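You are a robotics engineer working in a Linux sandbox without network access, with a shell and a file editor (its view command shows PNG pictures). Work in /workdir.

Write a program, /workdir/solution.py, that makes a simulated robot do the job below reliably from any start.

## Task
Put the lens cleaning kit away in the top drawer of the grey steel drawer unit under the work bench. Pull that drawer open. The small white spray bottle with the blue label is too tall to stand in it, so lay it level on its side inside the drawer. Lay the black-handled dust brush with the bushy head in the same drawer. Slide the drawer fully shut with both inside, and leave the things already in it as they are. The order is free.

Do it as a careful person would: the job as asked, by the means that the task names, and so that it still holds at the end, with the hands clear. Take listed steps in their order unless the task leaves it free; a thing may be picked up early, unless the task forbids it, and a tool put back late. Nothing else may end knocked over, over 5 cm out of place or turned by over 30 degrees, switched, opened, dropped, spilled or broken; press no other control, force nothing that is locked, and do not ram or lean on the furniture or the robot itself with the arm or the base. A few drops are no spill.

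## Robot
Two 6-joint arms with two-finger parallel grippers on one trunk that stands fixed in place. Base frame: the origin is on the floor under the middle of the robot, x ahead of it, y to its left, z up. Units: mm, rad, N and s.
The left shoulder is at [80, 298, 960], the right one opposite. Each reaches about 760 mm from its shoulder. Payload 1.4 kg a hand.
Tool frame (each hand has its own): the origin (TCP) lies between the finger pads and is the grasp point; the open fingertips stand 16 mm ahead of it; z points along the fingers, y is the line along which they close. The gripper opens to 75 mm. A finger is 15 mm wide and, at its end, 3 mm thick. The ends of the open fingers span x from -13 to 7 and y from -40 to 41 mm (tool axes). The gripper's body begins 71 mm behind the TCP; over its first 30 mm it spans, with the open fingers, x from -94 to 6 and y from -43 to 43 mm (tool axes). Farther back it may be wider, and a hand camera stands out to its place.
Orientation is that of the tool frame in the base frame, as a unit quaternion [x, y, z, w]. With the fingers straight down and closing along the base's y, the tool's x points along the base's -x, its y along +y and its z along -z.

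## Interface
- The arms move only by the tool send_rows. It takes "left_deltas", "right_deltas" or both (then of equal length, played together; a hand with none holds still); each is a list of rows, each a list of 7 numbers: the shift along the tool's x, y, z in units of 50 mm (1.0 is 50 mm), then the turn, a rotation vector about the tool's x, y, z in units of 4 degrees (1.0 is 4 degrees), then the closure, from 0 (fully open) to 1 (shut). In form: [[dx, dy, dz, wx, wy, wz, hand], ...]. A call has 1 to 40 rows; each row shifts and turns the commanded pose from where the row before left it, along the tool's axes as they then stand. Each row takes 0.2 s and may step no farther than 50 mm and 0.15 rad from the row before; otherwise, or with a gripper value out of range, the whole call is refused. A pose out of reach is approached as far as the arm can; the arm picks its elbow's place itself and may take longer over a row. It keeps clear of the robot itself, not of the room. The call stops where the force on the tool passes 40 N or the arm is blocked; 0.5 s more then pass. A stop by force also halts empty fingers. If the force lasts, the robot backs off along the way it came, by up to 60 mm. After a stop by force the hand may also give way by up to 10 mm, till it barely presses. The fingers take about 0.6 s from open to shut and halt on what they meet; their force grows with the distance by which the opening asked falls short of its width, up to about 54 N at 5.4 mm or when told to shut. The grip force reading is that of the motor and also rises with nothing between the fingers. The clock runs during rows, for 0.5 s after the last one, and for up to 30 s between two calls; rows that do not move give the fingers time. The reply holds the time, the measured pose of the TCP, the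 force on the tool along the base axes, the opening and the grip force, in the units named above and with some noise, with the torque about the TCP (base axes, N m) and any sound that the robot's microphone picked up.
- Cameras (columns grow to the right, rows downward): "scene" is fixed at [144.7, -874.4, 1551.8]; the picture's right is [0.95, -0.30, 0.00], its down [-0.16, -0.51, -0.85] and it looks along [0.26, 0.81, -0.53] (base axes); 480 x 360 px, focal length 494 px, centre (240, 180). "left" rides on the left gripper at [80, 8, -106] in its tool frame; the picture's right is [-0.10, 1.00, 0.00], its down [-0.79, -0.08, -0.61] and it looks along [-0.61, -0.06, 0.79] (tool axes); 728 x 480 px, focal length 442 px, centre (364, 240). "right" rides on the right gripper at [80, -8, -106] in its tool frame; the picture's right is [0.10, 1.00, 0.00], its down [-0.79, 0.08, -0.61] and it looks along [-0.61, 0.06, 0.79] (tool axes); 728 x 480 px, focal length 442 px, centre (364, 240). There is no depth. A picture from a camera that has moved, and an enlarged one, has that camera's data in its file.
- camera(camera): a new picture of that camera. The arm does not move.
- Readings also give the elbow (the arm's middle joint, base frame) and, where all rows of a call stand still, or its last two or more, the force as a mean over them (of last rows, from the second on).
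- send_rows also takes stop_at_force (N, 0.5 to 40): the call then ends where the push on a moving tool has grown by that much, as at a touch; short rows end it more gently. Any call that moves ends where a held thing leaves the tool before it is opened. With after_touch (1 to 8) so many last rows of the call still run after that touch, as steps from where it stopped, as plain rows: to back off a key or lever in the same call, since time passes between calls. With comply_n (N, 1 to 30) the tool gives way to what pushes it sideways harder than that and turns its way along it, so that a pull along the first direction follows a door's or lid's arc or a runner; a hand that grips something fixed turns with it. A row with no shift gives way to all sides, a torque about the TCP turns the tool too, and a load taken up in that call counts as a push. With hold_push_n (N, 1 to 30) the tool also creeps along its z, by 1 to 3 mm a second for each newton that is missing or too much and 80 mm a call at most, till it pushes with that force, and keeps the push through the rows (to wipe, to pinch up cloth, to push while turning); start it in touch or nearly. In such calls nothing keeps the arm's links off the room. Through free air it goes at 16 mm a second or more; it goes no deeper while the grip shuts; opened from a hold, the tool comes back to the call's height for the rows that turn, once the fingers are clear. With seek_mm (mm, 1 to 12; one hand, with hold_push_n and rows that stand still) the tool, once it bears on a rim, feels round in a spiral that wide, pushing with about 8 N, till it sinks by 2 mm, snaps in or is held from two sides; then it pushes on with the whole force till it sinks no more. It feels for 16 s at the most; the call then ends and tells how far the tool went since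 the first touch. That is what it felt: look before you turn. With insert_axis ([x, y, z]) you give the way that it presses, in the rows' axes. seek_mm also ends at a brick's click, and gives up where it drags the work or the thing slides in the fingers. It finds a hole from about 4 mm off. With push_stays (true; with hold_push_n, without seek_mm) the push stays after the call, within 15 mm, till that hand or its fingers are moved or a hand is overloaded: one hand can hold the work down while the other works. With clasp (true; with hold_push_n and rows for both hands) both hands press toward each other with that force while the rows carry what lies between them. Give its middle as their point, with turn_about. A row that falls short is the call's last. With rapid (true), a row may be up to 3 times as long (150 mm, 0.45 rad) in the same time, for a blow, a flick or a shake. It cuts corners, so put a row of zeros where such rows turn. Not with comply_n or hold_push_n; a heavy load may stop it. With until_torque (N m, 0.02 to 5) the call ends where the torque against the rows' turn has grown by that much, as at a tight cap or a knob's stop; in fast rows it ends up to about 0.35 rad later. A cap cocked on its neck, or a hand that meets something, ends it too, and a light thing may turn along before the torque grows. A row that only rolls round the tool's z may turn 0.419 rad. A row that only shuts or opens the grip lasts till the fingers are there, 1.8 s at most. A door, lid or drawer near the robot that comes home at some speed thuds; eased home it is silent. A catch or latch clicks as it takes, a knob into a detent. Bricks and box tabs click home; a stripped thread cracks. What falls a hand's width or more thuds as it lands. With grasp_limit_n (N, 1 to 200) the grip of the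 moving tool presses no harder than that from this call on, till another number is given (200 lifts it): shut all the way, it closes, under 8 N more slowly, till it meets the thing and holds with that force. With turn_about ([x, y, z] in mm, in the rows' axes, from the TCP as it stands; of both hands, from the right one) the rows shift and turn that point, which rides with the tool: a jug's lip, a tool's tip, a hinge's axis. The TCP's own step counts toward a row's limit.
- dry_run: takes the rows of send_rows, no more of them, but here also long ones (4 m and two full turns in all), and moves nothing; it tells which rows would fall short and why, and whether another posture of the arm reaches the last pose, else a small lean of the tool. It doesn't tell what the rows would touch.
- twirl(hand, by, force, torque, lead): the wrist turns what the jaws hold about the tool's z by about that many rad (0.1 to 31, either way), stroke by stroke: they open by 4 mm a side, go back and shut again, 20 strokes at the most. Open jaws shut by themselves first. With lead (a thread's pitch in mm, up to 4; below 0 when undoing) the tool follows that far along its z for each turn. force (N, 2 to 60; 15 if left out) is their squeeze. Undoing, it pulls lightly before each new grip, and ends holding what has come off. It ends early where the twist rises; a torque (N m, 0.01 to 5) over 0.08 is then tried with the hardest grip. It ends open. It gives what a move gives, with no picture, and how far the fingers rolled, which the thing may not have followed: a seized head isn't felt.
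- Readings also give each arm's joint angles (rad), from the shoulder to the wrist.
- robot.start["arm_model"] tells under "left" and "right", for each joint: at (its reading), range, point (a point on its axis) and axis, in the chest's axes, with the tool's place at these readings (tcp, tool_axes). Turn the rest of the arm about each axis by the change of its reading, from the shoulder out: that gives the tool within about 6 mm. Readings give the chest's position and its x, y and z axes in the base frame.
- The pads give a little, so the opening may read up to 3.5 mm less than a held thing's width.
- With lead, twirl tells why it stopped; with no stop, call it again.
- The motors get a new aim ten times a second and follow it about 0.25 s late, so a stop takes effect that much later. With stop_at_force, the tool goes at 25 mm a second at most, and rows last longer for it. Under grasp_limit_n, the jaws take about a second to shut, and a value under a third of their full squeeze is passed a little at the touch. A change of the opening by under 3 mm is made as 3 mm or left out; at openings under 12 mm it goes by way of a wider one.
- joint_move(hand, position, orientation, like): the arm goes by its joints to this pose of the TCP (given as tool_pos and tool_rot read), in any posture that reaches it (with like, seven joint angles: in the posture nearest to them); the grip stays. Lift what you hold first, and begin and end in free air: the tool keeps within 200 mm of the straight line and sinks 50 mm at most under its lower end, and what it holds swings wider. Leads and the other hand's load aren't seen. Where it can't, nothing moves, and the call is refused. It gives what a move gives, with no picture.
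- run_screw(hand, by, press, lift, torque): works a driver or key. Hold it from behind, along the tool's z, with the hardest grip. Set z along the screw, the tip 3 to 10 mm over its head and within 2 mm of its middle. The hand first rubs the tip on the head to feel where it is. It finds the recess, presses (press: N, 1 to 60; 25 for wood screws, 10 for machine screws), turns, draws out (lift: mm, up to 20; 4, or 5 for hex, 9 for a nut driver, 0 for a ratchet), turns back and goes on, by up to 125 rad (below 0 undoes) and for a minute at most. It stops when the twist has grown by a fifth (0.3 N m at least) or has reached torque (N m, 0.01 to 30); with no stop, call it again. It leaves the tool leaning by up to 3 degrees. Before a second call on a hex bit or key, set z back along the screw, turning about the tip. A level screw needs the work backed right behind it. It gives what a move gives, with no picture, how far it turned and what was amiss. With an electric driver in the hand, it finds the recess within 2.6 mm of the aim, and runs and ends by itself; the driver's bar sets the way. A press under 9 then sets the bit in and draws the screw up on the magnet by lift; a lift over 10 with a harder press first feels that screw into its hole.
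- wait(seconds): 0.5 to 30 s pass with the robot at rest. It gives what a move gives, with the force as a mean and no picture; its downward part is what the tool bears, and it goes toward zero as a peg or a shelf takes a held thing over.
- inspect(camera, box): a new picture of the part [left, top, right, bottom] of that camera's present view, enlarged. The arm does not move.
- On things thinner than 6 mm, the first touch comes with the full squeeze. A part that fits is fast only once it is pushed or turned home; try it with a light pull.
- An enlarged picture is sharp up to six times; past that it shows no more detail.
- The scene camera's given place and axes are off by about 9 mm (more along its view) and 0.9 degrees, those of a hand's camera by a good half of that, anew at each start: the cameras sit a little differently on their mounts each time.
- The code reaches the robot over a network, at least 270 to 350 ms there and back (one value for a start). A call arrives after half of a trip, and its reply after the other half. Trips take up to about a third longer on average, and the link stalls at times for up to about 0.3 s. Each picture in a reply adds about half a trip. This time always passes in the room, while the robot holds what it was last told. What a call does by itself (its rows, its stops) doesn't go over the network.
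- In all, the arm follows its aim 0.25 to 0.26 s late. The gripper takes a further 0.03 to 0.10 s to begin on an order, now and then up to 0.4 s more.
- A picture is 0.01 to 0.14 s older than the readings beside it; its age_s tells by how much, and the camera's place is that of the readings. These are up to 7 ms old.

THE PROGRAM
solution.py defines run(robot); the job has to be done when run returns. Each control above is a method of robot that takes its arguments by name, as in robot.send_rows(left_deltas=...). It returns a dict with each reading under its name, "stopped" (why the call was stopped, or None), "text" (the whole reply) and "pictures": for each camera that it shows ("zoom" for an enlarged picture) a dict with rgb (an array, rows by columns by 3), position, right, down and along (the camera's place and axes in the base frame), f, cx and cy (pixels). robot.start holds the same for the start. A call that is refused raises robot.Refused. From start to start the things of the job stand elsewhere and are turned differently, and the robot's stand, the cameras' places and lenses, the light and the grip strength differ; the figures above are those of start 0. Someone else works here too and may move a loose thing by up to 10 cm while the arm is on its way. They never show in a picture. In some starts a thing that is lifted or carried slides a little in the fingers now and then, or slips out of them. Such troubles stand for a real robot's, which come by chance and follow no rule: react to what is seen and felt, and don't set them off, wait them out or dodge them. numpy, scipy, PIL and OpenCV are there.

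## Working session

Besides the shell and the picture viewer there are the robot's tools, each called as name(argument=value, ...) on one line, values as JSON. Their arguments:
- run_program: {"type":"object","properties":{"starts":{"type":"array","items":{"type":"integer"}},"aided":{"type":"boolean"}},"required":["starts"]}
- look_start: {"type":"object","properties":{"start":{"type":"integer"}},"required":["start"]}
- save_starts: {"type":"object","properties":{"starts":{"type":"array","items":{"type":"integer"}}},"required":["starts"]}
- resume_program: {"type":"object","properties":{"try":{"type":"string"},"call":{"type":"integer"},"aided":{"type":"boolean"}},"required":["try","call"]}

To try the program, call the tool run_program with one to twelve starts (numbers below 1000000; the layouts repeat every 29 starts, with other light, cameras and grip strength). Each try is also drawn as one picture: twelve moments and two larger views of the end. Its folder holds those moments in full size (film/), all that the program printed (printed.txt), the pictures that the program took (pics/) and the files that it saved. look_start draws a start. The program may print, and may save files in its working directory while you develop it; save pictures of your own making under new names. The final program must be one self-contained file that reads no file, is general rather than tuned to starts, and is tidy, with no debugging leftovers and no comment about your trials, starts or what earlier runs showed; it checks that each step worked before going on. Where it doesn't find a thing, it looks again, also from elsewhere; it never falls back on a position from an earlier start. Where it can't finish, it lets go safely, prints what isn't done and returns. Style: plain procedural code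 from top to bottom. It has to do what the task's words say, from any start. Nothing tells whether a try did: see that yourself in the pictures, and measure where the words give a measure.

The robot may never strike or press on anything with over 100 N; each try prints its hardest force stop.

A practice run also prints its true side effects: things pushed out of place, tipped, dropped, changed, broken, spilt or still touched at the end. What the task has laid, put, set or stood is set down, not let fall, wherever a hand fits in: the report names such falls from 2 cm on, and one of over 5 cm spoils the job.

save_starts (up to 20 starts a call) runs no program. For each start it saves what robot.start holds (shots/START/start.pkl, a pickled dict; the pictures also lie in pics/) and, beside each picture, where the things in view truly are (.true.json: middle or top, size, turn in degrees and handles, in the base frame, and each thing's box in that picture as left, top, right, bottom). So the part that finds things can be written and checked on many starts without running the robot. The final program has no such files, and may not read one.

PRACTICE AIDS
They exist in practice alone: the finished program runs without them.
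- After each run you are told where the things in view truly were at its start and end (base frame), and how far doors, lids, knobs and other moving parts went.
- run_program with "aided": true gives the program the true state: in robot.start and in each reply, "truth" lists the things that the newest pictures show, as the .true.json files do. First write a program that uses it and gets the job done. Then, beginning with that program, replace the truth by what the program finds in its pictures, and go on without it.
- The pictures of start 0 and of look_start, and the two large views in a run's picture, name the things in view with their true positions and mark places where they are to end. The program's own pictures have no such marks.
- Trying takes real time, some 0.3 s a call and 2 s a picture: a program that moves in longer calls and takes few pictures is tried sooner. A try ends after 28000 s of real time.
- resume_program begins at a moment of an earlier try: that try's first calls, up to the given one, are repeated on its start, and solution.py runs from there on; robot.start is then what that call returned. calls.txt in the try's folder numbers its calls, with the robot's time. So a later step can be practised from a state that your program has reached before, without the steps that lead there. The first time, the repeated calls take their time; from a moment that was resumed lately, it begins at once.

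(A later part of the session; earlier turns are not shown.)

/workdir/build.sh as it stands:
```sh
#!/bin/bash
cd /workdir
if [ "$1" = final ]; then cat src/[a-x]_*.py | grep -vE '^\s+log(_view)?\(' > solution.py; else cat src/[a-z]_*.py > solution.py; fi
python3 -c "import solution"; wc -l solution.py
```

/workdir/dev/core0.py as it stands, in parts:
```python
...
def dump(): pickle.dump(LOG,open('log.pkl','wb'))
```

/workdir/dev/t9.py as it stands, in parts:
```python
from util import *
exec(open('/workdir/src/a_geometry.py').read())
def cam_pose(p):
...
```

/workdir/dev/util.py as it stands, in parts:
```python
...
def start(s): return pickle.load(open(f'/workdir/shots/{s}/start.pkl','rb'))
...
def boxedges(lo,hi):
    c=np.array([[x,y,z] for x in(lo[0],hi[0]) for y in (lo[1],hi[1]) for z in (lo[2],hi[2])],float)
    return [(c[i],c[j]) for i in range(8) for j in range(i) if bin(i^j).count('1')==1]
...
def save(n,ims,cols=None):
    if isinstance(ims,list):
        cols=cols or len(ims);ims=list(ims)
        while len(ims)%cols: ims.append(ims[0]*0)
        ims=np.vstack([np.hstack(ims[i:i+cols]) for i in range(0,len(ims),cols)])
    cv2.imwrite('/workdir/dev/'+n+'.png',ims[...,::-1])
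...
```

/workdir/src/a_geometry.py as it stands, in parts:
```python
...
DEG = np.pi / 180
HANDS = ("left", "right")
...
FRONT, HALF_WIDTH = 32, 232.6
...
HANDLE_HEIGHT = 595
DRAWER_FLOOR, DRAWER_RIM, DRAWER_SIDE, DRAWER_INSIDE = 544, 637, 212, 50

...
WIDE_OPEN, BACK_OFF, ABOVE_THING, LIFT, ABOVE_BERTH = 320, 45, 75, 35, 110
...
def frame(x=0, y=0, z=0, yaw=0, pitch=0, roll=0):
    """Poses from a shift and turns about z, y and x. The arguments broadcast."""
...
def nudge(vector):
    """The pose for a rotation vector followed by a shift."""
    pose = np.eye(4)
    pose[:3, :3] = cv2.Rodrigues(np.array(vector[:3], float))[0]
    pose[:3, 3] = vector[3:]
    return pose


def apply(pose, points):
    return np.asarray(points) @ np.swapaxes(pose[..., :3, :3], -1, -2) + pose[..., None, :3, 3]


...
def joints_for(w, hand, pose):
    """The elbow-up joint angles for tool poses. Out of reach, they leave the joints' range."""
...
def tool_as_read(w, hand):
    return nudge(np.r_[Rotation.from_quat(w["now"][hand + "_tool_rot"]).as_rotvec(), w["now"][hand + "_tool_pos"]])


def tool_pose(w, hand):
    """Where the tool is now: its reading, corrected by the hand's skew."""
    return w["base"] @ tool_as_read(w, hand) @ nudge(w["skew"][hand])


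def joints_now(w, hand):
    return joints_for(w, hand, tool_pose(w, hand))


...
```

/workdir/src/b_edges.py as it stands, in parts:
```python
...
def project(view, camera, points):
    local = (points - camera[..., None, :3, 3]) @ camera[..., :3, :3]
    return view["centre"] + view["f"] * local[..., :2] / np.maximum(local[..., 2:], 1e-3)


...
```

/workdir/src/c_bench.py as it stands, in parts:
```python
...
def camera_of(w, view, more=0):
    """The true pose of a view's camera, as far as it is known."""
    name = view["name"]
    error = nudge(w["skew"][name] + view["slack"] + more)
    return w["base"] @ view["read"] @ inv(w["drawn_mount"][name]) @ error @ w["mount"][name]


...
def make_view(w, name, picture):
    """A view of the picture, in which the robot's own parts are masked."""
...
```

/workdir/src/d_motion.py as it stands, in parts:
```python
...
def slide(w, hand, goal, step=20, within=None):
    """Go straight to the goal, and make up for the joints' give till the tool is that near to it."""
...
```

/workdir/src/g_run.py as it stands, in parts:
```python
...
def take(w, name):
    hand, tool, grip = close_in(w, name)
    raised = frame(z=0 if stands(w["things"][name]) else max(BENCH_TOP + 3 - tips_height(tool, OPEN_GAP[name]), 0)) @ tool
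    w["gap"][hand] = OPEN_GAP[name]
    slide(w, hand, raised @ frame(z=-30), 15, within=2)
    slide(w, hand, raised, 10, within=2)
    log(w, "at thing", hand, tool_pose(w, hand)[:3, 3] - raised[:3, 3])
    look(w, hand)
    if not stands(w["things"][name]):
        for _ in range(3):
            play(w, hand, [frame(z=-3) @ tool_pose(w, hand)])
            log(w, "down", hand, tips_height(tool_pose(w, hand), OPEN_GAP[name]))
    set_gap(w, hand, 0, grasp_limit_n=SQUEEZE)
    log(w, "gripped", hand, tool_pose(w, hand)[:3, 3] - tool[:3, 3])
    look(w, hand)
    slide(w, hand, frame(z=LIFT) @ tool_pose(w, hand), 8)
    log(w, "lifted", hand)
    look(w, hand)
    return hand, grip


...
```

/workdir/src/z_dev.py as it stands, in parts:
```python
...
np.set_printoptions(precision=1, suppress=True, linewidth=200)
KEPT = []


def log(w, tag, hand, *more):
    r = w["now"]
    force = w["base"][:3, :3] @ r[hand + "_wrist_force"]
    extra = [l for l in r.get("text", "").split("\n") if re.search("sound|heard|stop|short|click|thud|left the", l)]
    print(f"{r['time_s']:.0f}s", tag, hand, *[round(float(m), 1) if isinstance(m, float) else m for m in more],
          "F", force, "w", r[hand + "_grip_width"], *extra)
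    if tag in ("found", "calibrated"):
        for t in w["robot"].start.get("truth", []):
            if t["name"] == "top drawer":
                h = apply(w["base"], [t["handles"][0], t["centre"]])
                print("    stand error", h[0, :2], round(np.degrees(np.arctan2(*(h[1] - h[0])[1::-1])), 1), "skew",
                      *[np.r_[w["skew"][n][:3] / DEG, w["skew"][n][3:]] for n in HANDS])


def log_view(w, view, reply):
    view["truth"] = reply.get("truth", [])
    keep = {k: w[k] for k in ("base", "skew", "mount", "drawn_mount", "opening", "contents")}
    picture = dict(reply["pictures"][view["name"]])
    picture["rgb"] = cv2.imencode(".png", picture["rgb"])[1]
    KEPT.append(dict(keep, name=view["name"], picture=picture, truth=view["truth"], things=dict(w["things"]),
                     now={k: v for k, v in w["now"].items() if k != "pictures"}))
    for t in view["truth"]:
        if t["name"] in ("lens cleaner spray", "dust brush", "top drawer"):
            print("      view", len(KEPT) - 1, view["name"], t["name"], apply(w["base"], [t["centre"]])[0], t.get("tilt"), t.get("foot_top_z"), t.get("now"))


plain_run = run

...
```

```bash
cd /workdir; ls runs; grep -v "view " runs/009_start4/printed.txt | head -90; grep -E "view (1[1-9]|2[0-4]) " runs/009_start4/printed.txt | grep -v drawer
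```

```text
002_start1
004_start26
005_start4
006_start4
009_start4
0s found left F [-0.6  0.7  0.7] w 75.1
    stand error [-2.9 -4.9] -0.2 skew [ 0.7 -2.1 -1.   0.9 -0.6 -0.1] [-1.5  1.3  2.7 -0.8  0.8  0.6]
5s calibrated left 99 F [ 0.9 -0.4  2.5] w 75.1
    stand error [-2.1 -5.1] -0.5 skew [ 0.1 -2.  -0.9 -0.9 -1.5 -1.1] [-1.5  1.3  2.5 -0.8  0.2  0.6]
9s calibrated left 122 F [-0.8  1.6 -2.1] w 75.1
    stand error [-3. -5.] -0.6 skew [ 0.4 -1.9 -1.2 -0.7 -0.8 -0.8] [-1.5  1.3  2.4 -1.5 -0.1  0.6]
21s calibrated right 130 F [-6.1 -7.7  1.3] w 75.1
    stand error [-3.2 -6.5] -0.7 skew [ 0.3 -2.  -1.3 -0.6  0.1 -1. ] [-1.1  1.6  2.2 -0.7 -1.4  1.8]
30s calibrated right 116 F [-3.2  0.7  1.9] w 75.1
    stand error [-2.5 -7.3] -0.4 skew [ 0.4 -1.9 -1.  -0.6  1.4 -1.2] [-1.2  1.5  2.5 -0.9  1.4  1.2]
49s stroke left 10 [ -2.   0. 595.] [-190.2    0.   595. ] F [-3.8  8.5 -0.7] w 75.1
65s at drawer left [-1.9  2.6 -4.6] F [ 1.2 -1.9 -2.6] w 40.1
67s gripped left [1.4 2.  1.2] F [ 3.5 -2.2 -0.6] w 9.9
72s moved left [10.8  1.7  5.1] F [ 4.7 -1.8 -0.4] w 9.9
74s moved left [0.3 1.9 5.4] F [2.  6.7 3.1] w 9.9
78s released left 188.0 F [ 1.1 -1.8 -2.7] w 39.8
78s stroke left 18 [-147.    0.  629.] [-279.    0.  629.] F [ 1.1 -1.8 -2.7] w 39.8
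91s at drawer left [ 0.3 -0.2 -1.4] F [-3.6  4.6  2.4] w 59.8
93s gripped left [ 3.1 -1.5 -1.8] F [ 0.6 -1.4  1.6] w 20.1
97s moved left [12.4 -0.4  1.2] F [ 5.6 -2.1  0.2] w 20.1
98s moved left [ 0.9 -0.2  1. ] F [ 5.  -2.7  1.6] w 20.1
102s released left 319.1 F [ 1.5 -1.9 -2.6] w 59.8
115s close in left True [0. 0. 0.] F [-2.5 -0.8  0.8] w 74.8
122s at thing left [ 0.2 -0.3  0.2] F [-8.1  1.7  1.8] w 74.8
125s gripped left [ 0.9 -0.2  0.7] F [-3.7  1.3  0.6] w 39.1
128s lifted left F [-0.4  0.5 -3.3] w 39.1
146s above berth left [-144.1   95.   564. ] F [0.2 0.6 0.5] w 38.8
150s near berth left [-0.7 -0.  17.8] F [-1.4  2.8  1.4] w 38.8
151s down left [ 1.5 -2.7 14.8] F [ 0.7 -0.  -0.6] w 38.8
152s down left [ 0.  -0.9 12.1] F [-3.   5.   4.2] w 38.8
153s down left [ 0.5 -0.9 11.4] F [-3.8  5.1  3.6] w 38.8
154s down left [ 0.8 -0.2 10.4] F [-2.   3.8  3.2] w 38.8
156s down left [1.3 1.1 7.6] F [-2.6  3.4  3.8] w 38.8
157s down left [1.1 0.5 3.7] F [-4.4  5.1  6.8] w 38.8
158s down left [1.2 0.4 3.4] F [-4.9  6.1  8.3] w 38.8
159s down left [ 2.  -0.   3.4] F [-1.8  1.5  5.9] w 38.8
187s close in right True [0. 0. 0.] F [3.4 0.3 0.4] w 75.1
192s at thing right [0.2 0.5 1.4] F [-9.5 -2.7  0.9] w 43.9
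193s down right 743.5 F [-8.9 -2.   1.5] w 43.9
194s down right 743.2 F [-7.9 -1.6  2.4] w 43.9
195s down right 743.1 F [-9.8 -1.9  4.3] w 43.9
198s gripped right [6.  1.5 2.6] F [0.2 0.7 2.9] w 13.6
200s lifted right F [ 3.  1. -3.] w 13.6
216s above berth right [-104.1   20.   558. ] F [-1.9 -1.8  2.2] w 13.6
220s near berth right [ 1.2  1.  21.2] F [-2.6 -1.7  4.9] w 13.6
221s down right [ 2.4  1.6 16.8] F [-4.2 -1.1  4.2] w 13.6
222s down right [ 1.3  1.2 13.4] F [-2.8 -1.5  2.1] w 13.6
223s down right [1.8 1.2 9.5] F [-2.8 -1.4  2.8] w 13.6
224s down right [1.6 1.3 5.2] F [-5.  -2.1  5.4] w 13.6
226s down right [3.  2.3 2.8] F [-0.9 -0.1  3.2] w 13.6
227s down right [6.4 4.  2.6] F [-3.8 -1.3  5.5] w 13.6
228s down right [8.7 5.7 2.5] F [-5.9 -3.2  8.3] w 13.6
229s down right [11.   7.2  2.4] F [-4.6 -2.5  9.4] w 13.6
240s stroke left 18 [-278.1    0.   629. ] [-118.6    0.   629. ] F [-0.   1.9  0.4] w 74.8
261s at drawer left [-0.6  0.5  1.1] F [-1.4  3.1  2.2] w 60.2
263s gripped left [ 2.7 -1.5  0.8] F [ 0.5 -0.5  1.5] w 19.7
267s moved left [-13.3  -0.3  -1.2] F [-11.6  11.3   8.2] w 19.7
268s moved left [-7.6 -0.4 -0.9] F [-7.5  3.9  3.1] w 19.7
274s released left 167.1 F [-2.   3.4 -1. ] w 59.8
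274s stroke left 10 [-169.1    0.   595. ] [ -2.   0. 595.] F [-2.   3.4 -1. ] w 59.8
286s at drawer left [-1.2 -0.3  2. ] F [-2.8  3.7  5.3] w 39.8
288s gripped left [ 1.3 -2.2  3.3] F [-1.6  1.8  3.8] w 9.9
293s moved left [-0.1 -4.5 -5.7] F [0.5 1.1 2.1] w 9.9
294s moved left [ 2.4 -2.8 -5.8] F [-4.8  4.8  5.5] w 9.9
295s moved left [ 3.3 -2.8 -6.1] F [-11.6   8.6  13.9] w 9.9
296s moved left [ 3.8 -3.1 -6.2] F [-13.8   6.6  10.3] w 9.9
297s moved left [ 4.  -3.6 -6.4] F [-14.8   6.2  10.3] w 9.9
298s moved left [ 4.5 -3.5 -6.4] F [-17.6   6.3  11. ] w 9.9
299s moved left [ 5.  -3.2 -6.4] F [-20.7   6.5  11.4] w 9.9
300s moved left [ 5.7 -3.5 -6.2] F [-18.4   2.4   6.4] w 9.9
305s released left 0 F [-3.1  4.3  3. ] w 39.8
Traceback (most recent call last):
  File "solution.py", line 1062, in run
    plain_run(robot)
    ~~~~~~~~~^^^^^^^
  File "solution.py", line 994, in run
    look_at(w, HANDS, np.array(label_edges(FRONT, LABEL_HEIGHTS[0]) + label_edges(FRONT, LABEL_HEIGHTS[1]))[:, :3], (300, 380, 480))
    ~~~~~~~^^^^^^^^^^^^^^^^^^^^^^^^^^^^^^^^^^^^^^^^^^^^^^^^^^^^^^^^^^^^^^^^^^^^^^^^^^^^^^^^^^^^^^^^^^^^^^^^^^^^^^^^^^^^^^^^^^^^^^^^^
  File "solution.py", line 731, in look_at
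    travel(w, hand, tool)
    ~~~~~~^^^^^^^^^^^^^^^
  File "solution.py", line 667, in travel
    raise Trouble(f"the {hand} arm has no clear way")
<run_path>.Trouble: the left arm has no clear way
      view 11 left lens cleaner spray [176.5 167.9 801. ] 0 [740.0, 862.0] None
      view 11 left dust brush [  92.4 -145.6  756. ] 0 [740.0, 771.0] None
      view 12 left lens cleaner spray [165.6 170.4 802. ] 4 [739.0, 865.0] None
      view 12 left dust brush [  92.4 -145.6  756. ] 0 [740.0, 771.0] None
      view 13 left lens cleaner spray [-134.3  133.8  667. ] 85 [634.0, 701.0] None
      view 13 left dust brush [  92.4 -145.6  756. ] 0 [740.0, 771.0] None
      view 14 left lens cleaner spray [-134.3  132.8  574. ] 85 [540.0, 608.0] None
      view 14 left dust brush [  92.4 -145.6  756. ] 0 [740.0, 771.0] None
      view 15 left lens cleaner spray [-132.4  132.7  564. ] 91 [535.0, 593.0] None
      view 15 left dust brush [  92.4 -145.6  756. ] 0 [740.0, 771.0] None
      view 16 left lens cleaner spray [-132.4  132.7  563. ] 90 [535.0, 592.0] None
      view 16 left dust brush [  92.4 -145.6  756. ] 0 [740.0, 771.0] None
      view 17 right lens cleaner spray [-132.4  132.7  563. ] 90 [535.0, 592.0] None
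      view 17 right dust brush [  92.4 -145.6  756. ] 0 [740.0, 771.0] None
      view 18 right lens cleaner spray [-132.4  132.7  563. ] 90 [535.0, 592.0] None
      view 18 right dust brush [  92.4 -145.6  756. ] 0 [740.0, 771.0] None
      view 19 right lens cleaner spray [-132.4  132.7  563. ] 90 [535.0, 592.0] None
      view 19 right dust brush [  93.3 -148.7  756. ] 0 [740.0, 771.0] None
      view 20 right lens cleaner spray [-132.4  132.7  563. ] 90 [535.0, 592.0] None
      view 20 right dust brush [  82.2 -151.2  759. ] 3 [739.0, 779.0] None
      view 21 right lens cleaner spray [-132.4  132.7  563. ] 90 [535.0, 592.0] None
      view 21 right dust brush [-106.9    8.4  665. ] 1 [649.0, 682.0] None
      view 22 right lens cleaner spray [-132.4  132.7  563. ] 90 [535.0, 592.0] None
      view 22 right dust brush [-104.8    9.3  577. ] 1 [561.0, 593.0] None
      view 23 right lens cleaner spray [-132.4  132.7  563. ] 90 [535.0, 592.0] None
      view 23 right dust brush [-94.6  14.9 559. ] 0 [543.0, 575.0] None
      view 24 right lens cleaner spray [-132.4  132.7  563. ] 90 [535.0, 592.0] None
      view 24 right dust brush [-94.6  14.9 559. ] 0 [543.0, 575.0] None
```

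View /workdir/runs/009_start4/film.png

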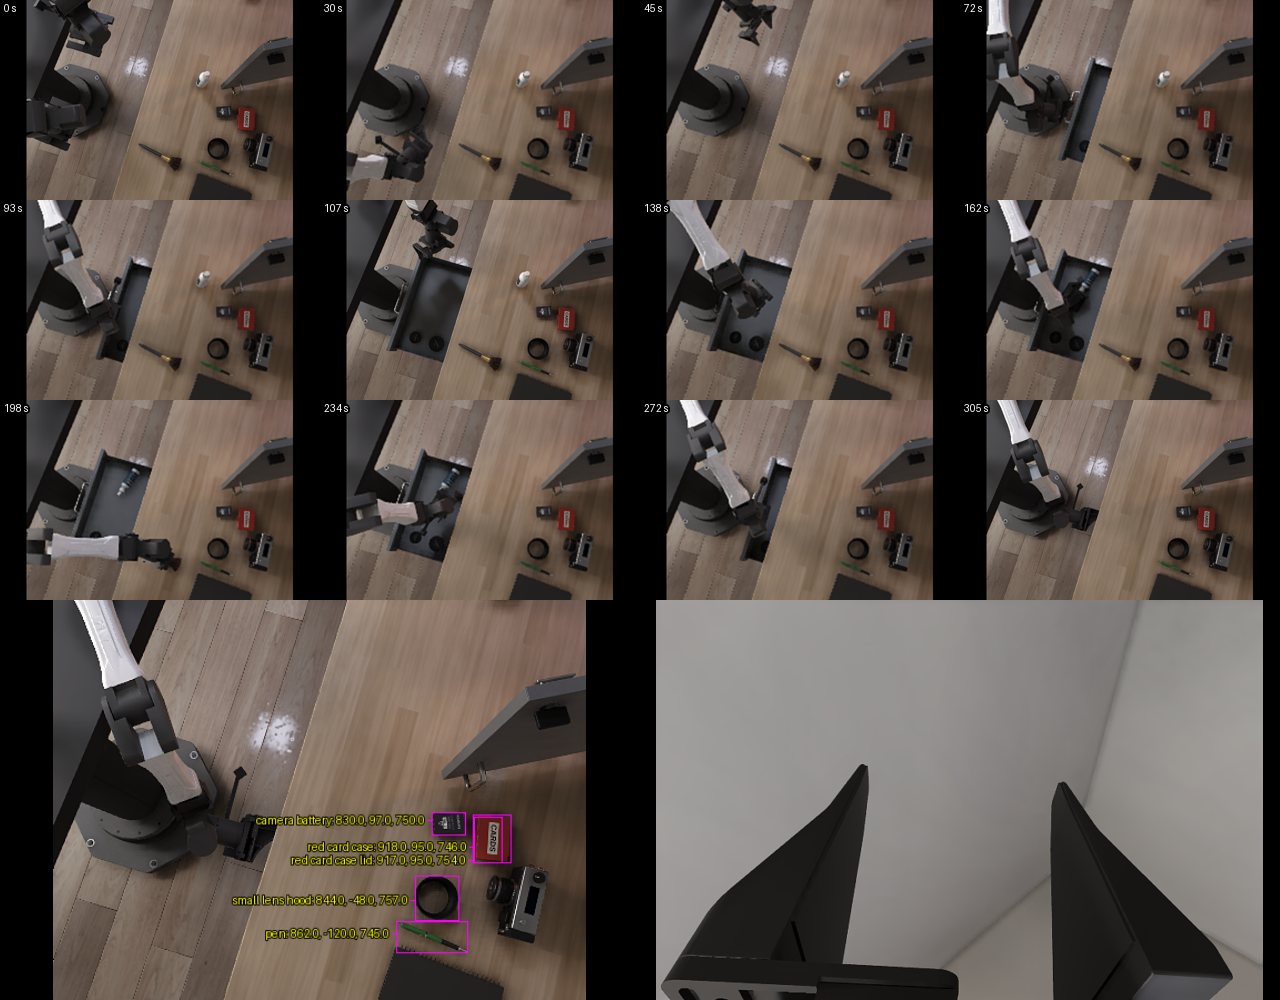

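```bash
cd /workdir; python3 - <<'E'
p='src/z_dev.py';s=open(p).read()
a=s.index('plain_run = run')
s=s[:a]+'''plain_run, plain_world, WORLD, CALLS = run, new_world, [], []


def new_world(robot):
    WORLD.append(plain_world(robot))
    return WORLD[-1]


class Spy:
    def __init__(self, robot):
        self.robot = robot

    def __getattr__(self, name):
        return getattr(self.robot, name)

    def send_rows(self, **arguments):
        reply = self.robot.send_rows(**arguments)
        CALLS.append((arguments, {k: v for k, v in reply.items() if k != "pictures"}))
        return reply


def run(robot):
    CALLS.append(({}, {k: v for k, v in robot.start.items() if k != "pictures"}))
    try:
        plain_run(Spy(robot))
    except Exception:
        traceback.print_exc(file=__import__("sys").stdout)
    pickle.dump(KEPT, open("views.pkl", "wb"))
    pickle.dump(CALLS, open("calls.pkl", "wb"))
    pickle.dump({k: v for k, v in WORLD[-1].items() if k not in ("robot", "views", "lens")}, open("world.pkl", "wb"))
    print("\\n" * 3 + "." * 3000)
'''
open(p,'w').write(s)
p='src/a_geometry.py';s=open(p).read()
s=s.replace("544, 637, 212, 50","543, 637, 212, 54")
open(p,'w').write(s)
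p='src/g_run.py';s=open(p).read()
s=s.replace("slide(w, hand, frame(z=LIFT) @ tool_pose(w, hand), 8)","slide(w, hand, frame(z=LIFT) @ tool_pose(w, hand), 8, within=8)")
open(p,'w').write(s)
E
./build.sh
```

```text
1087 solution.py
```

run_program(starts=[5,28], aided=true)

```text
start 5: the program ran to its end; ended at 362 s after 155 calls; force stops 0; side effects: none; picture: runs/010_start5/film.png
truly, at the start (base frame, mm): top drawer middle [767.0, 42.0, 560.0], slid to 0.0 (shut 0.0, open 380.0); lens cleaner spray middle [550.0, 83.0, 801.0], turned 58.0 degrees; dust brush middle [730.0, -103.0, 756.0], turned -81.0 degrees; lens cleaner pump head middle [550.0, 83.0, 875.0], slid to -0.0 (shut 0.0, open 5.0)
truly, at the end (base frame, mm): top drawer middle [767.0, 42.0, 560.0], slid to 0.2 (shut 0.0, open 380.0); dust brush middle [750.0, -100.0, 753.0], turned -82.0 degrees
truly, parts that move: top drawer slides from 0 (shut) to 380 (open) mm: 0 at the start, 0 to 300.1 on the way, 0.2 at the end; lens cleaner pump head slides from 0 (shut) to 5 (open) mm: -0 at the start, -0 to -0 on the way, -0 at the end; ultra-wide lens focus ring turns from 0 (shut) to 120 (open) degrees: 0 at the start, 0 to 0 on the way, 0 at the end; ultra-wide lens aperture ring turns from 0 (shut) to 51 (open) degrees: 0 at the start, 0 to 0 on the way, 0 at the end; second drawer slides from 0 (shut) to 380 (open) mm: 0 at the start, 0 to 0 on the way, 0 at the end; third drawer slides from 0 (shut) to 380 (open) mm: 0 at the start, 0 to 0 on the way, 0 at the end; red card case lid turns from 0 (shut) to 125 (open) degrees: -0 at the start, -0 to -0 on the way, -0 at the end; camera battery door turns from 0 (shut) to 120 (open) degrees: 0 at the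 start, 0 to 0 on the way, 0 at the end
........................................................................................................................................................................................................................................................................................................................................................................................................................................................................................................................................................................................................................................................................................................................................................................................................................................................................................................................................................................................................................................................................................................................................................................................................................................................................................................................................................................................................................................................................................................................................................................................................................................................................................................................................................................................................................................................................................................................................................................................................................................................................................................................................................................................................................................................................................................................................................................................................................................................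...........................................................................................................................................

start 28: the program ran to its end; ended at 289 s after 125 calls; force stops 1, the hardest at 40 N; side effects: none; picture: runs/010_start28/film.png
truly, at the start (base frame, mm): top drawer middle [700.0, -203.0, 560.0], slid to 0.0 (shut 0.0, open 380.0); lens cleaner spray middle [753.0, -84.0, 801.0], turned -6.0 degrees; dust brush middle [470.0, -230.0, 756.0], turned -34.0 degrees
truly, at the end (base frame, mm): top drawer middle [700.0, -203.0, 560.0], slid to -0.0 (shut 0.0, open 380.0); lens cleaner spray middle [772.0, -95.0, 801.0], turned 9.0 degrees
truly, parts that move: top drawer slides from 0 (shut) to 380 (open) mm: 0 at the start, 0 to 318.5 on the way, -0 at the end; lens cleaner pump head slides from 0 (shut) to 5 (open) mm: -0 at the start, -0 to -0 on the way, -0 at the end; second drawer slides from 0 (shut) to 380 (open) mm: 0 at the start, 0 to 0 on the way, 0 at the end; third drawer slides from 0 (shut) to 380 (open) mm: 0 at the start, 0 to 0 on the way, 0 at the end; red card case lid turns from 0 (shut) to 125 (open) degrees: -0 at the start, -0 to -0 on the way, -0 at the end; camera power dial turns from 0 (shut) to 45 (open) degrees: 0 at the start, 0 to 0 on the way, 0 at the end; camera battery door turns from 0 (shut) to 120 (open) degrees: 0 at the start, 0 to 0 on the way, 0 at the end; right cupboard door turns from 0 (shut) to 128 (open) degrees: 118 at the start, 118 to 118 on the way, 118 at the end
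................................................................................................................................................................................................................................................................................................................................................................................................................................................................................................................................................................................................................................................................................................................................................................................................................................................................................................................................................................................................................................................................................................................................................................................................................................................................................................................................................................................................................................................................................................................................................................................................................................................................................................................................................................................................................................................................................................................................................................................................................................................................................................................................................................................................................................................................................................................................................................................................................................................................................................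...................................................................................................
```

```bash
cd /workdir; python3 - <<'E'
p='src/z_dev.py';s=open(p).read()
s=s.replace('''    print("\\n" * 3 + "." * 3000)\n''','''    LOGFILE.close()\n''')
s=s.replace('''KEPT = []
''','''KEPT = []
LOGFILE = None


def note(*words):
    print(*words, file=LOGFILE)
''')
s=s.replace('''    print(f"{r''','''    note(f"{r''').replace('print("    stand','note("    stand').replace('print("      view','note("      view')
s=s.replace('''def run(robot):
''','''def run(robot):
    global LOGFILE
    LOGFILE = open("log.txt", "w")
''')
open(p,'w').write(s)
E
grep -E "view (1[0-9]|2[0-4]) .*brush|right " runs/010_start5/printed.txt | grep -vE "drawer \[|spray" | sed -n '3,60p' | cut -c1-200 | grep -A30 "close in"; echo; grep -vE "view .*(drawer|brush)" runs/010_start28/printed.txt | grep -B3 -A14 "close in" | head -40 | cut -c1-250; tail -8 runs/010_start5/printed.txt | cut -c1-100; grep -i stop runs/010_start28/calls.txt
```

```text
204s close in right True [0. 0. 0.] F [-8.2 -1.9  2.2] w 74.9
214s at thing right [-0.5  0.2 -4. ] F [ 0.2  0.9 -0.1] w 43.9
      view 18 right dust brush [ 161.4 -150.3  756. ] 0 [740.0, 771.0] None
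215s down right 738.9 F [ 8.1  1.5 -1.5] w 43.9
216s down right 738.9 F [ 5.1  1.3 -1.1] w 43.9
218s down right 738.7 F [ 3.   1.4 -0.3] w 43.9
221s gripped right [-0.3  0.4 11.4] F [-3.1 -0.4  1.5] w 0.0
      view 19 right dust brush [ 181.6 -149.4  753. ] 72 [729.0, 776.0] None
225s lifted right F [15.4  1.6 -3.2] w 0.0
      view 20 right dust brush [ 181.6 -149.4  753. ] 72 [729.0, 776.0] None
239s above berth right [-155.5  -55.   557. ] F [ 3.7  0.9 -0.5] w 0.0
      view 21 right dust brush [ 181.6 -149.4  753. ] 72 [729.0, 776.0] None
243s near berth right [ 1.  -0.  19.6] F [-2.2  0.   2.5] w 0.0
      view 22 right dust brush [ 181.6 -149.4  753. ] 72 [729.0, 776.0] None
244s down right [ 1.2  0.  14.7] F [-2.5 -0.   3.4] w 0.0
246s down right [ 0.9 -0.2 11.5] F [-5.4 -1.4  5.5] w 0.0
247s down right [ 0.5 -0.3  7.1] F [-4.2 -0.8  5.2] w 0.0
248s down right [ 0.4 -0.4  2.7] F [-3.4 -0.9  3.3] w 0.0
249s down right [1.3 0.  0.4] F [-5.7 -1.3  6.2] w 0.0
250s down right [ 1.4 -0.1  0.2] F [-5.2 -2.7  7.3] w 0.0
251s down right [1.4 0.1 0.2] F [-5.6 -2.1  9.7] w 0.0
252s down right [1.3 0.7 0.5] F [-5.8 -2.7 11.3] w 0.0
      view 23 right dust brush [ 181.6 -149.4  753. ] 72 [729.0, 776.0] None
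      view 24 right dust brush [ 181.6 -149.4  753. ] 72 [729.0, 776.0] None
      view 25 right dust brush [ 181.6 -149.4  753. ] 72 [729.0, 776.0] None

      view 7 left lens cleaner spray [161.6 122.  801. ] 0 [740.0, 862.0] None
      view 8 scene lens cleaner spray [161.6 122.  801. ] 0 [740.0, 862.0] None
      view 9 right lens cleaner spray [161.6 122.  801. ] 0 [740.0, 862.0] None
106s close in right True [0. 0. 0.] F [ 0.6 -0.   2. ] w 75.1
114s at thing right [-0.1  0.4 -0.1] F [0.7 0.8 0.4] w 75.1
      view 10 right lens cleaner spray [162.2 122.7 801. ] 0 [740.0, 862.0] None
119s gripped right [-1.   0.3 -3.1] F [-2.  -5.2  0.5] w 0.0
      view 11 right lens cleaner spray [182.2 129.5 801. ] 0 [740.0, 862.0] None
123s lifted right F [ -3.3 -10.    0.3] w 0.0
      view 12 right lens cleaner spray [182.2 129.5 801. ] 0 [740.0, 862.0] None
138s above berth right [-105.9   -5.   563. ] F [-0.7 -0.6  1.4] w 0.0
      view 13 right lens cleaner spray [182.2 129.5 801. ] 0 [740.0, 862.0] None
142s near berth right [ 0.9 -0.2 18.7] F [ 1.6 -5.9  3.4] w 0.0
      view 14 right lens cleaner spray [182.2 129.5 801. ] 0 [740.0, 862.0] None
144s down right [ 0.5  1.8 17.5] F [ 0.4 -5.1  4.2] w 0.0
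145s down right [ 0.5  2.5 12.9] F [ 1.8 -3.7  2.2] w 0.0
146s down right [1.3 1.5 9.3] F [ 0.3 -3.7  3.9] w 0.0
147s down right [1.1 1.2 4.7] F [ 1.  -6.   4.4] w 0.0
--
      view 15 right lens cleaner spray [182.2 129.5 801. ] 0 [740.0, 862.0] None
      view 16 right lens cleaner spray [182.2 129.5 801. ] 0 [740.0, 862.0] None
      view 17 right lens cleaner spray [182.2 129.5 801. ] 0 [740.0, 862.0] None
172s close in right True [0. 0. 0.] F [-0.2 -0.9 -0.9] w 75.1
178s at thing right [-0.2 -0.7 -1.6] F [-1.6 -1.5  0.7] w 43.3
      view 18 right lens cleaner spray [182.2 129.5 801. ] 0 [740.0, 862.0] None
179s down right 740.4 F [-0.6  0.5  2.2] w 43.3
180s down right 736.9 F [ 0.2 -0.3  1.6] w 43.3
181s down right 734.1 F [-0.5 -0.3  1.6] w 43.3
184s gripped right [-1.5 -1.8 -9.7] F [-2.1 -2.3  1.3] w 13.3
      view 19 right lens cleaner spray [182.2 129.5 801. ] 0 [740.0, 862.0] None
188s lifted right F [ 3.5  6.2 -3.2] w 13.3
      view 20 right lens cleaner spray [182.2 129.5 801. ] 0 [740.0, 862.0] None
202s above berth right [-145.9  -80.   557. ] F [-0.1 -0.2  2. ] w 13.3
      view 21 right lens cleaner spray [182.2 129.5 801. ] 0 [740.0, 862.0] None
207s near berth right [ 0.4  1.  18.5] F [-0.4  0.8 -0.8] w 13.3
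      view 22 right lens cleaner spray [182.2 129.5 801. ] 0 [740.0, 862.0] None
209s down right [ 0.3  0.5 17.5] F [ 0.6 -1.4  2.1] w 13.3
336s released left 0 F [ 4.  -5.7 -8.4] w 40.3
      view 27 left top drawer [213.2  -9.9 560. ] None None 0.2
      view 27 left lens cleaner spray [161.3  69.9 563. ] 90 [539.0, 588.0] None
      view 27 left dust brush [ 181.6 -149.4  753. ] 72 [729.0, 776.0] None



....................................................................................................
```

```bash
cd /workdir/dev; cat > fr.py <<'E'
from f2 import *
def series(run):
    C=pickle.load(open(f'/workdir/runs/{run}/calls.pkl','rb'));w=dict(base=np.eye(4),skew={h:np.zeros(6) for h in HANDS},now=C[0][1])
    cmd={h:tool_as_read(w,h) for h in HANDS};out=[]
    for a,r in C[1:]:
        h=[k for k in a if 'deltas' in k][0][:-7];q0=joints_now(w,h);qs=[joints_for(w,h,cmd[h])]
        for row in a[h+'_deltas']:
            cmd[h]=cmd[h]@nudge(np.r_[np.array(row[3:6])*4*DEG,np.array(row[:3])*50]);qs.append(joints_for(w,h,cmd[h]))
        w['now']=r;q=joints_now(w,h)
        out.append((r['time_s'],h,np.array(qs),q0,q,cmd[h][:3,3]-tool_as_read(w,h)[:3,3],r))
        if r['stopped'] or 'short' in r['text']: cmd[h]=tool_as_read(w,h)
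    return out
if __name__=='__main__':
  np.set_printoptions(precision=0,floatmode='fixed')
  for t,h,qs,q0,q,e,r in series(sys.argv[1])[int(sys.argv[2]):int(sys.argv[3])]:
    print(t,h[0],len(qs)-1,'last',(1000*(qs[-1]-qs[max(-4,-len(qs))])).astype(int),'moved',(1000*(q-q0)).astype(int),'lag',(1000*(qs[-1]-q)).astype(int),e.astype(int),'q3',int(100*q[2]),r['stopped'] or '',r['text'][:100] if 'short' in r['text'] else '')
E
python3 fr.py 010_start28 0 64
```

```text
6.1 l 11 last [  30  149  -77 -127  -40  190] moved [ 134  669 -345 -589 -178  868] lag [  5  20 -10   0  -9   9] [ 0  1 -6] q3 132  
14.5 l 32 last [-176   44  -27  -25   62   48] moved [-703  125  364 -475  930 -394] lag [-7  5 -5  5 10  4] [-1  0  0] q3 168  
24.1 l 38 last [130  -1 -21  21  29  11] moved [1851 -912 -385  402 -753   18] lag [  1   2 -13   7   5   6] [-1  1  3] q3 130  
28.1 r 15 last [  76  173 -107  -68  -79  176] moved [ 503 1130 -702 -449 -520 1167] lag [ 3 15 -6 -3 -7  2] [ 0  0 -5] q3 82  
36.1 r 32 last [   1    6   -8    0  -23 -209] moved [   23    98  -134    12  -356 -3137] lag [ 4 10  0 -5 -8 -1] [-1  1 -3] q3 68  
46.1 r 40 last [-100   -8  -46 -135   18  -56] moved [-1547 -1666   601  -408   842  1502] lag [-17 -20  25 -26  13  -2] [-4 -1  2] q3 128  
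51.7 l 21 last [-97  48  25 -25 -55  42] moved [-927  454  229 -242 -514  402] lag [ -2  17  -4   5 -12   9] [-1 -2 -7] q3 153  
55.0 l 9 last [-97 -59  92 -27 -10   7] moved [-327 -173  305  -82  -47   30] lag [ -7 -12   6  -6  -1   5] [-2 -2  3] q3 184  
63.2 l 30 last [  22  189 -184 -203   32 -177] moved [  100  1285  -431 -1406   106 -1842] lag [ 5 13 -8 -6  0 -2] [ 0  2 -3] q3 140  
64.3 l 1 last [12 18  0 -6  4 -4] moved [11 19 -4  0  2 -1] lag [  6  12  -3 -13   0  -5] [ 0  3 -2] q3 140  
66.0 l 4 last [ -32   99 -237  130   32  -15] moved [ -34  120 -295  149   40  -16] lag [ -2  18 -13   5   4 -10] [-2  0 -6] q3 110  
67.0 l 1 last [ -9   7 -10  18   2  -5] moved [ -9  12 -16  12   1  -6] lag [-3 12 -7 11  5 -9] [-3  0 -6] q3 109  
68.6 l 3 last [0 0 0 0 0 0] moved [ -1   1  -7 -45  -1  -7] lag [-2 11  0 57  7 -2] [ -7   2 -17] q3 108  
76.7 l 36 last [ 91  -4  52   9 -48  96] moved [ 542 -485 1241  -71 -211  657] lag [ 10 -17  16  49 -42 -10] [-10  -3   5] q3 232  
77.7 l 1 last [ 16  33  -9 -42 -78 -25] moved [ 18  15  -3 -13 -33   6] lag [  7   0   9  19 -88 -42] [-10 -10   9] q3 232  
79.4 l 3 last [0 0 0 0 0 0] moved [  1   0  13   0 -69 -39] lag [  5   0  -3  18 -19  -3] [-2  0  0] q3 233  
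81.0 l 4 last [ 102 -103   83  111  -47  128] moved [ 133 -119  115  137  -69  153] lag [  7 -15  -2  18 -13  10] [2 1 4] q3 245  
90.1 l 40 last [-128   10   65  162  -54   66] moved [-575 -836 -383 1176  680  970] lag [  1  12  -4  17 -14  12] [-4  0 -4] q3 206  
91.6 l 3 last [-87   6  46 104 -41  45] moved [-81   7  45 111 -50  54] lag [-4 12 -3  9 -5  3] [-3 -1 -3] q3 211  
98.7 l 23 last [ 82 -64 -77  25  22 -30] moved [ 932 -652 -830  274  179 -344] lag [ 0 -8 -4  5 11 -2] [-4  0  3] q3 128  
104.6 r 25 last [ 65  97   9 -73   4   4] moved [ 819 1195  107 -917   47   47] lag [  6  12  14 -17   1   2] [ -3   3 -10] q3 139  
105.9 r 2 last [22 13 16 -8 -1 23] moved [23 12 13 -9  1 20] lag [  5  13  17 -16   0   5] [ -4   2 -12] q3 140  
107.8 r 3 last [   3  198 -307  113   -6    4] moved [   4  204 -300   97   -1   -1] lag [ 4  7  9  0 -6 11] [-3  1 -8] q3 110  
109.0 r 1 last [  0  -3 -11  17  -5   5] moved [ 0 -2 -5  9 -3  9] lag [ 4  5  3  7 -8  7] [-3  0 -6] q3 110  
110.0 r 1 last [ 0 -1 -6  8 -2 -3] moved [ 0  0 -2  7 -1  3] lag [ 4  4  0  8 -9  0] [-2  0 -4] q3 109  
111.1 r 1 last [ 0 -1 -3  0 -1 -7] moved [ 2 -1 -3  3 -8 -7] lag [ 2  4  0  5 -1  0] [-1  0 -3] q3 109  
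113.0 r 4 last [   0  135 -236   98    3    1] moved [   0  171 -315  140    0   -3] lag [  1   7  12 -10   2   5] [-2  1 -8] q3 78  
114.0 r 1 last [  0   3  12 -15   3   5] moved [ 1  7  1 -5  0  3] lag [  0   3  24 -20   6   6] [-3  0 -8] q3 78  
118.9 r 3 last [0 0 0 0 0 0] moved [-1  3  4 -7  9  2] lag [  1   0  19 -13  -3   4] [-2  0 -5] q3 78  
121.3 r 5 last [  0 -34 -15  50   0   0] moved [  0 -37  -6  69  -1   1] lag [  0 -24   6  -2  -1   2] [ 1  1 14] q3 78  
122.8 r 3 last [  0 -22 -14  11   1  -1] moved [  0 -21 -16  16   1   0] lag [  0 -25   8  -7  -1   1] [ 1  0 15] q3 76  
132.8 r 40 last [  83  -15   55   36  -66 -151] moved [  560  -243   -70   633    86 -1283] lag [  4 -30  35 -10  -8  -8] [-3 -1  6] q3 69  
137.0 r 16 last [-16  44  77 -71 -66 -33] moved [  56  199  604 -365 -503 -476] lag [ -5  11  12 -14  -6  -7] [ 0 -6 -7] q3 129  
138.2 r 2 last [-2 26 14 -9  5 -1] moved [ -4  22  27 -23   1  -5] lag [-3 15 -1  0 -2 -2] [ 0 -4 -7] q3 132  
141.2 r 8 last [  0 116 -99 -14   1   1] moved [   0  289 -198  -76    5    2] lag [ -1  16 -13   1  -4   0] [ 0 -2 -4] q3 112  
142.3 r 1 last [  2   1 -12   2  -1   2] moved [  0   5 -16   4   0   0] lag [ 0 12 -9  0 -6  3] [ 0 -1 -3] q3 111  
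144.0 r 1 last [  0  14 -13   0   0   0] moved [ 0  8 -9 -5 -1  0] lag [  0  19 -13   4  -4   4] [-1 -3 -6] q3 110  
145.1 r 1 last [  0  14 -13   0   0   0] moved [  0  19 -21   2   0   0] lag [ 0 14 -5  0 -4  4] [-1 -3 -5] q3 107  
146.1 r 1 last [  0  14 -14   0   0   0] moved [ 0 11 -8 -1  0  1] lag [  0  18 -11   1  -4   2] [-1 -2 -6] q3 107  
147.1 r 1 last [  0  15 -15   0   0   0] moved [  0  16 -14  -1   0   0] lag [  0  17 -12   3  -3   2] [-1 -2 -5] q3 105  
148.2 r 1 last [  0  15 -15   0   0   0] moved [  1  12 -11   0   0  -1] lag [  0  19 -16   3  -3   3] [ 0 -2 -5] q3 104  
149.3 r 1 last [  0  15 -16   0   0   0] moved [ -1  13 -21   6   1   0] lag [  0  21 -11  -2  -4   2] [-2 -3 -7] q3 102  
150.3 r 1 last [  0  15 -16   1   0   0] moved [ 1  4 -8  3 -2  1] lag [  0  32 -19  -4  -1   1] [ -2  -4 -11] q3 101  
151.3 r 1 last [  0  16 -17   1   0   0] moved [  1  11 -21   8  -8   0] lag [ -2  37 -15 -12   7   1] [ -3  -5 -15] q3 99  
153.7 r 3 last [0 0 0 0 0 0] moved [  2   4 -16 -50   0  -8] lag [-4 33  1 38  6  9] [-12 -17 -21] q3 97  
156.6 r 10 last [  0 -94  47  46   0   0] moved [  -7 -299  244  134    1   -3] lag [  1 -20  12   0   5  10] [0 1 6] q3 122  
158.6 r 3 last [0 0 0 0 0 0] moved [ 0  0 -1 13  3  6] lag [  0 -20  14 -13   1   3] [1 3 7] q3 122  
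168.4 r 40 last [-67 -15  94  90  39 229] moved [-759 -437 -303  588  314 1921] lag [ -5 -26  31  -9   1   8] [-3 -2  4] q3 91  
170.9 r 8 last [ -2 -28 116  56  20 156] moved [-42 -85 365 206  73 549] lag [ -5 -27  29 -11   6   5] [-2 -1  4] q3 128  
171.9 r 1 last [  1  -8   5   5 -10  10] moved [  0 -13  22  -3  -1  10] lag [ -3 -21  11  -2  -2   4] [ 0 -1  5] q3 130  
174.1 r 3 last [   1   64   56 -124   -9    0] moved [   2   40   50 -109  -12    2] lag [ -4   2  18 -17   1   2] [-1 -1 -5] q3 135  
175.2 r 1 last [  0  24   5 -14   4  -2] moved [ -1  27   0 -11   3  -1] lag [ -3   0  23 -19   2   0] [-2 -1 -5] q3 135  
176.6 r 3 last [  0  51  35 -86   0  -1] moved [  0  49  29 -86   1   0] lag [ -2   1  28 -20   1   0] [-5 -1 -6] q3 138  
177.6 r 1 last [ 0  0  7 -1  0 -1] moved [ 0  0 14 -7 -1  0] lag [ -1   0  22 -14   2  -2] [-4  0 -4] q3 139  
179.2 r 1 last [ 0  5  2 -8  0  0] moved [ 0  1  0 -4  0  0] lag [ -2   5  24 -17   1  -2] [-5 -1 -7] q3 139  
180.3 r 1 last [ 0  5  2 -8  0  0] moved [ 0  9 -1 -3  0  0] lag [ -1   1  27 -22   1  -1] [-5  0 -6] q3 139  
181.4 r 1 last [ 0  6  1 -7  0  0] moved [  0   3   4 -12   0   0] lag [ -2   4  24 -17   1  -2] [-5 -1 -6] q3 140  
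184.0 r 3 last [0 0 0 0 0 0] moved [ 0  1 10 -7  0 -1] lag [-2  2 13 -9  1  0] [-3 -1 -3] q3 141  
186.4 r 5 last [  0 -38 -20  59   0   0] moved [ -1 -39 -21  88   0   0] lag [ -1 -23   4  -1   2   0] [2 0 8] q3 139  
187.6 r 2 last [  1 -25  -9   8   0   0] moved [  2 -24 -12  12   1   0] lag [ -3 -24   7  -5   1   0] [2 0 7] q3 137  
197.4 r 40 last [ 73  47 -74 -78 -48 238] moved [ 589  102 -103 -950  145 1015] lag [  4   2   9 -26  -5   5] [0 2 0] q3 127  
201.3 r 15 last [-22  26   1 113 -11 -44] moved [ -24  195  -32  766 -116 -157] lag [ -4   2  12 -10  -4  -7] [ 0 -4 -4] q3 124  
202.3 r 1 last [ 0 22  7 -6  5 -7] moved [ -1  16   9 -14   1 -15] lag [-3  9 10 -2  0  0] [-3 -4 -6] q3 125  
205.2 r 8 last [  0 108 -73 -30   1   2] moved [   0  261 -120 -112    0    1] lag [ -1  15 -11  -3   3   5] [ 0  0 -4] q3 113  
```

```bash
cd /workdir/dev; cat > vw.py <<'E'
from f2 import *
def load(run):
    K=pickle.load(open(glob.glob(f'/workdir/runs/{run}*/views.pkl')[0],'rb'))
    for k in K: k['picture']['rgb']=cv2.imdecode(k['picture']['rgb'],1)
    return K
def view_of(k):
    w=dict(k,rng=np.random.default_rng(0),things=dict(k['things']));v=make_view(w,k['name'],k['picture']);v['truth']=k['truth'];return w,v
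def dline(im,v,cam,a,b,col):
    X=np.linspace(a,b,20);X=X[(X-cam[:3,3])@cam[:3,2]>20]
    if len(X)>1: cv2.polylines(im,[np.clip(project(v,cam,X)*16,-1e6,1e6).astype(np.int32)],False,col,1,cv2.LINE_AA,4)
def overlay(k,g=0.7):
    w,v=view_of(k);cam=camera_of(w,v);im=big(k['picture'],1,g)
    for t in k['truth']:
        c=apply(w['base'],[t['centre']])[0];yaw=t.get('yaw',0)*DEG+np.arctan2(w['base'][1,0],w['base'][0,0])
        if t['name']=='dust brush': d=np.array([np.cos(yaw),np.sin(yaw),0]);dline(im,v,cam,c-86*d,c+86*d,(0,255,0))
        if t['name']=='lens cleaner spray' and t['tilt']<20: dline(im,v,cam,c-[0,0,61],c+[0,0,82],(0,255,0))
    o=w['opening']
    for a,b in boxedges((FRONT-o,-HALF_WIDTH,533),(DRAWER_INSIDE-o,HALF_WIDTH,DRAWER_RIM))+[((DRAWER_INSIDE-o,s*DRAWER_SIDE,z),(-25,s*DRAWER_SIDE,z)) for s in(-1,1) for z in(DRAWER_FLOOR,DRAWER_RIM)]+[((-25,-360,740),(-25,600,740))]: dline(im,v,cam,np.array(a,float),np.array(b,float),(255,0,0))
    return cv2.resize(im,(728,480)) if k['name']=='scene' else im
if __name__=='__main__':
    ims=[]
    for a in sys.argv[2:]:
        run,ix=a.split(':');K=load(run);ims+=[overlay(K[i]) for i in eval('['+ix+']')]
    save('a',ims,int(sys.argv[1]))
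E
python3 vw.py 3 010_start28:9,10,11 010_start5:17,18,19
```

```text
Traceback (most recent call last):
  File "/workdir/dev/vw.py", line 23, in <module>
    run,ix=a.split(':');K=load(run);ims+=[overlay(K[i]) for i in eval('['+ix+']')]
                                          ~~~~~~~^^^^^^
  File "/workdir/dev/vw.py", line 14, in overlay
    c=apply(w['base'],[t['centre']])[0];yaw=t.get('yaw',0)*DEG+np.arctan2(w['base'][1,0],w['base'][0,0])
                       ~^^^^^^^^^^
KeyError: 'centre'
```

```bash
cd /workdir/dev; sed -i "s/    for t in k\['truth'\]:/    for t in [t for t in k['truth'] if 'centre' in t]:/" vw.py; python3 vw.py 3 010_start28:9,10,11 010_start5:17,18,19
```

```text
(no output)
```

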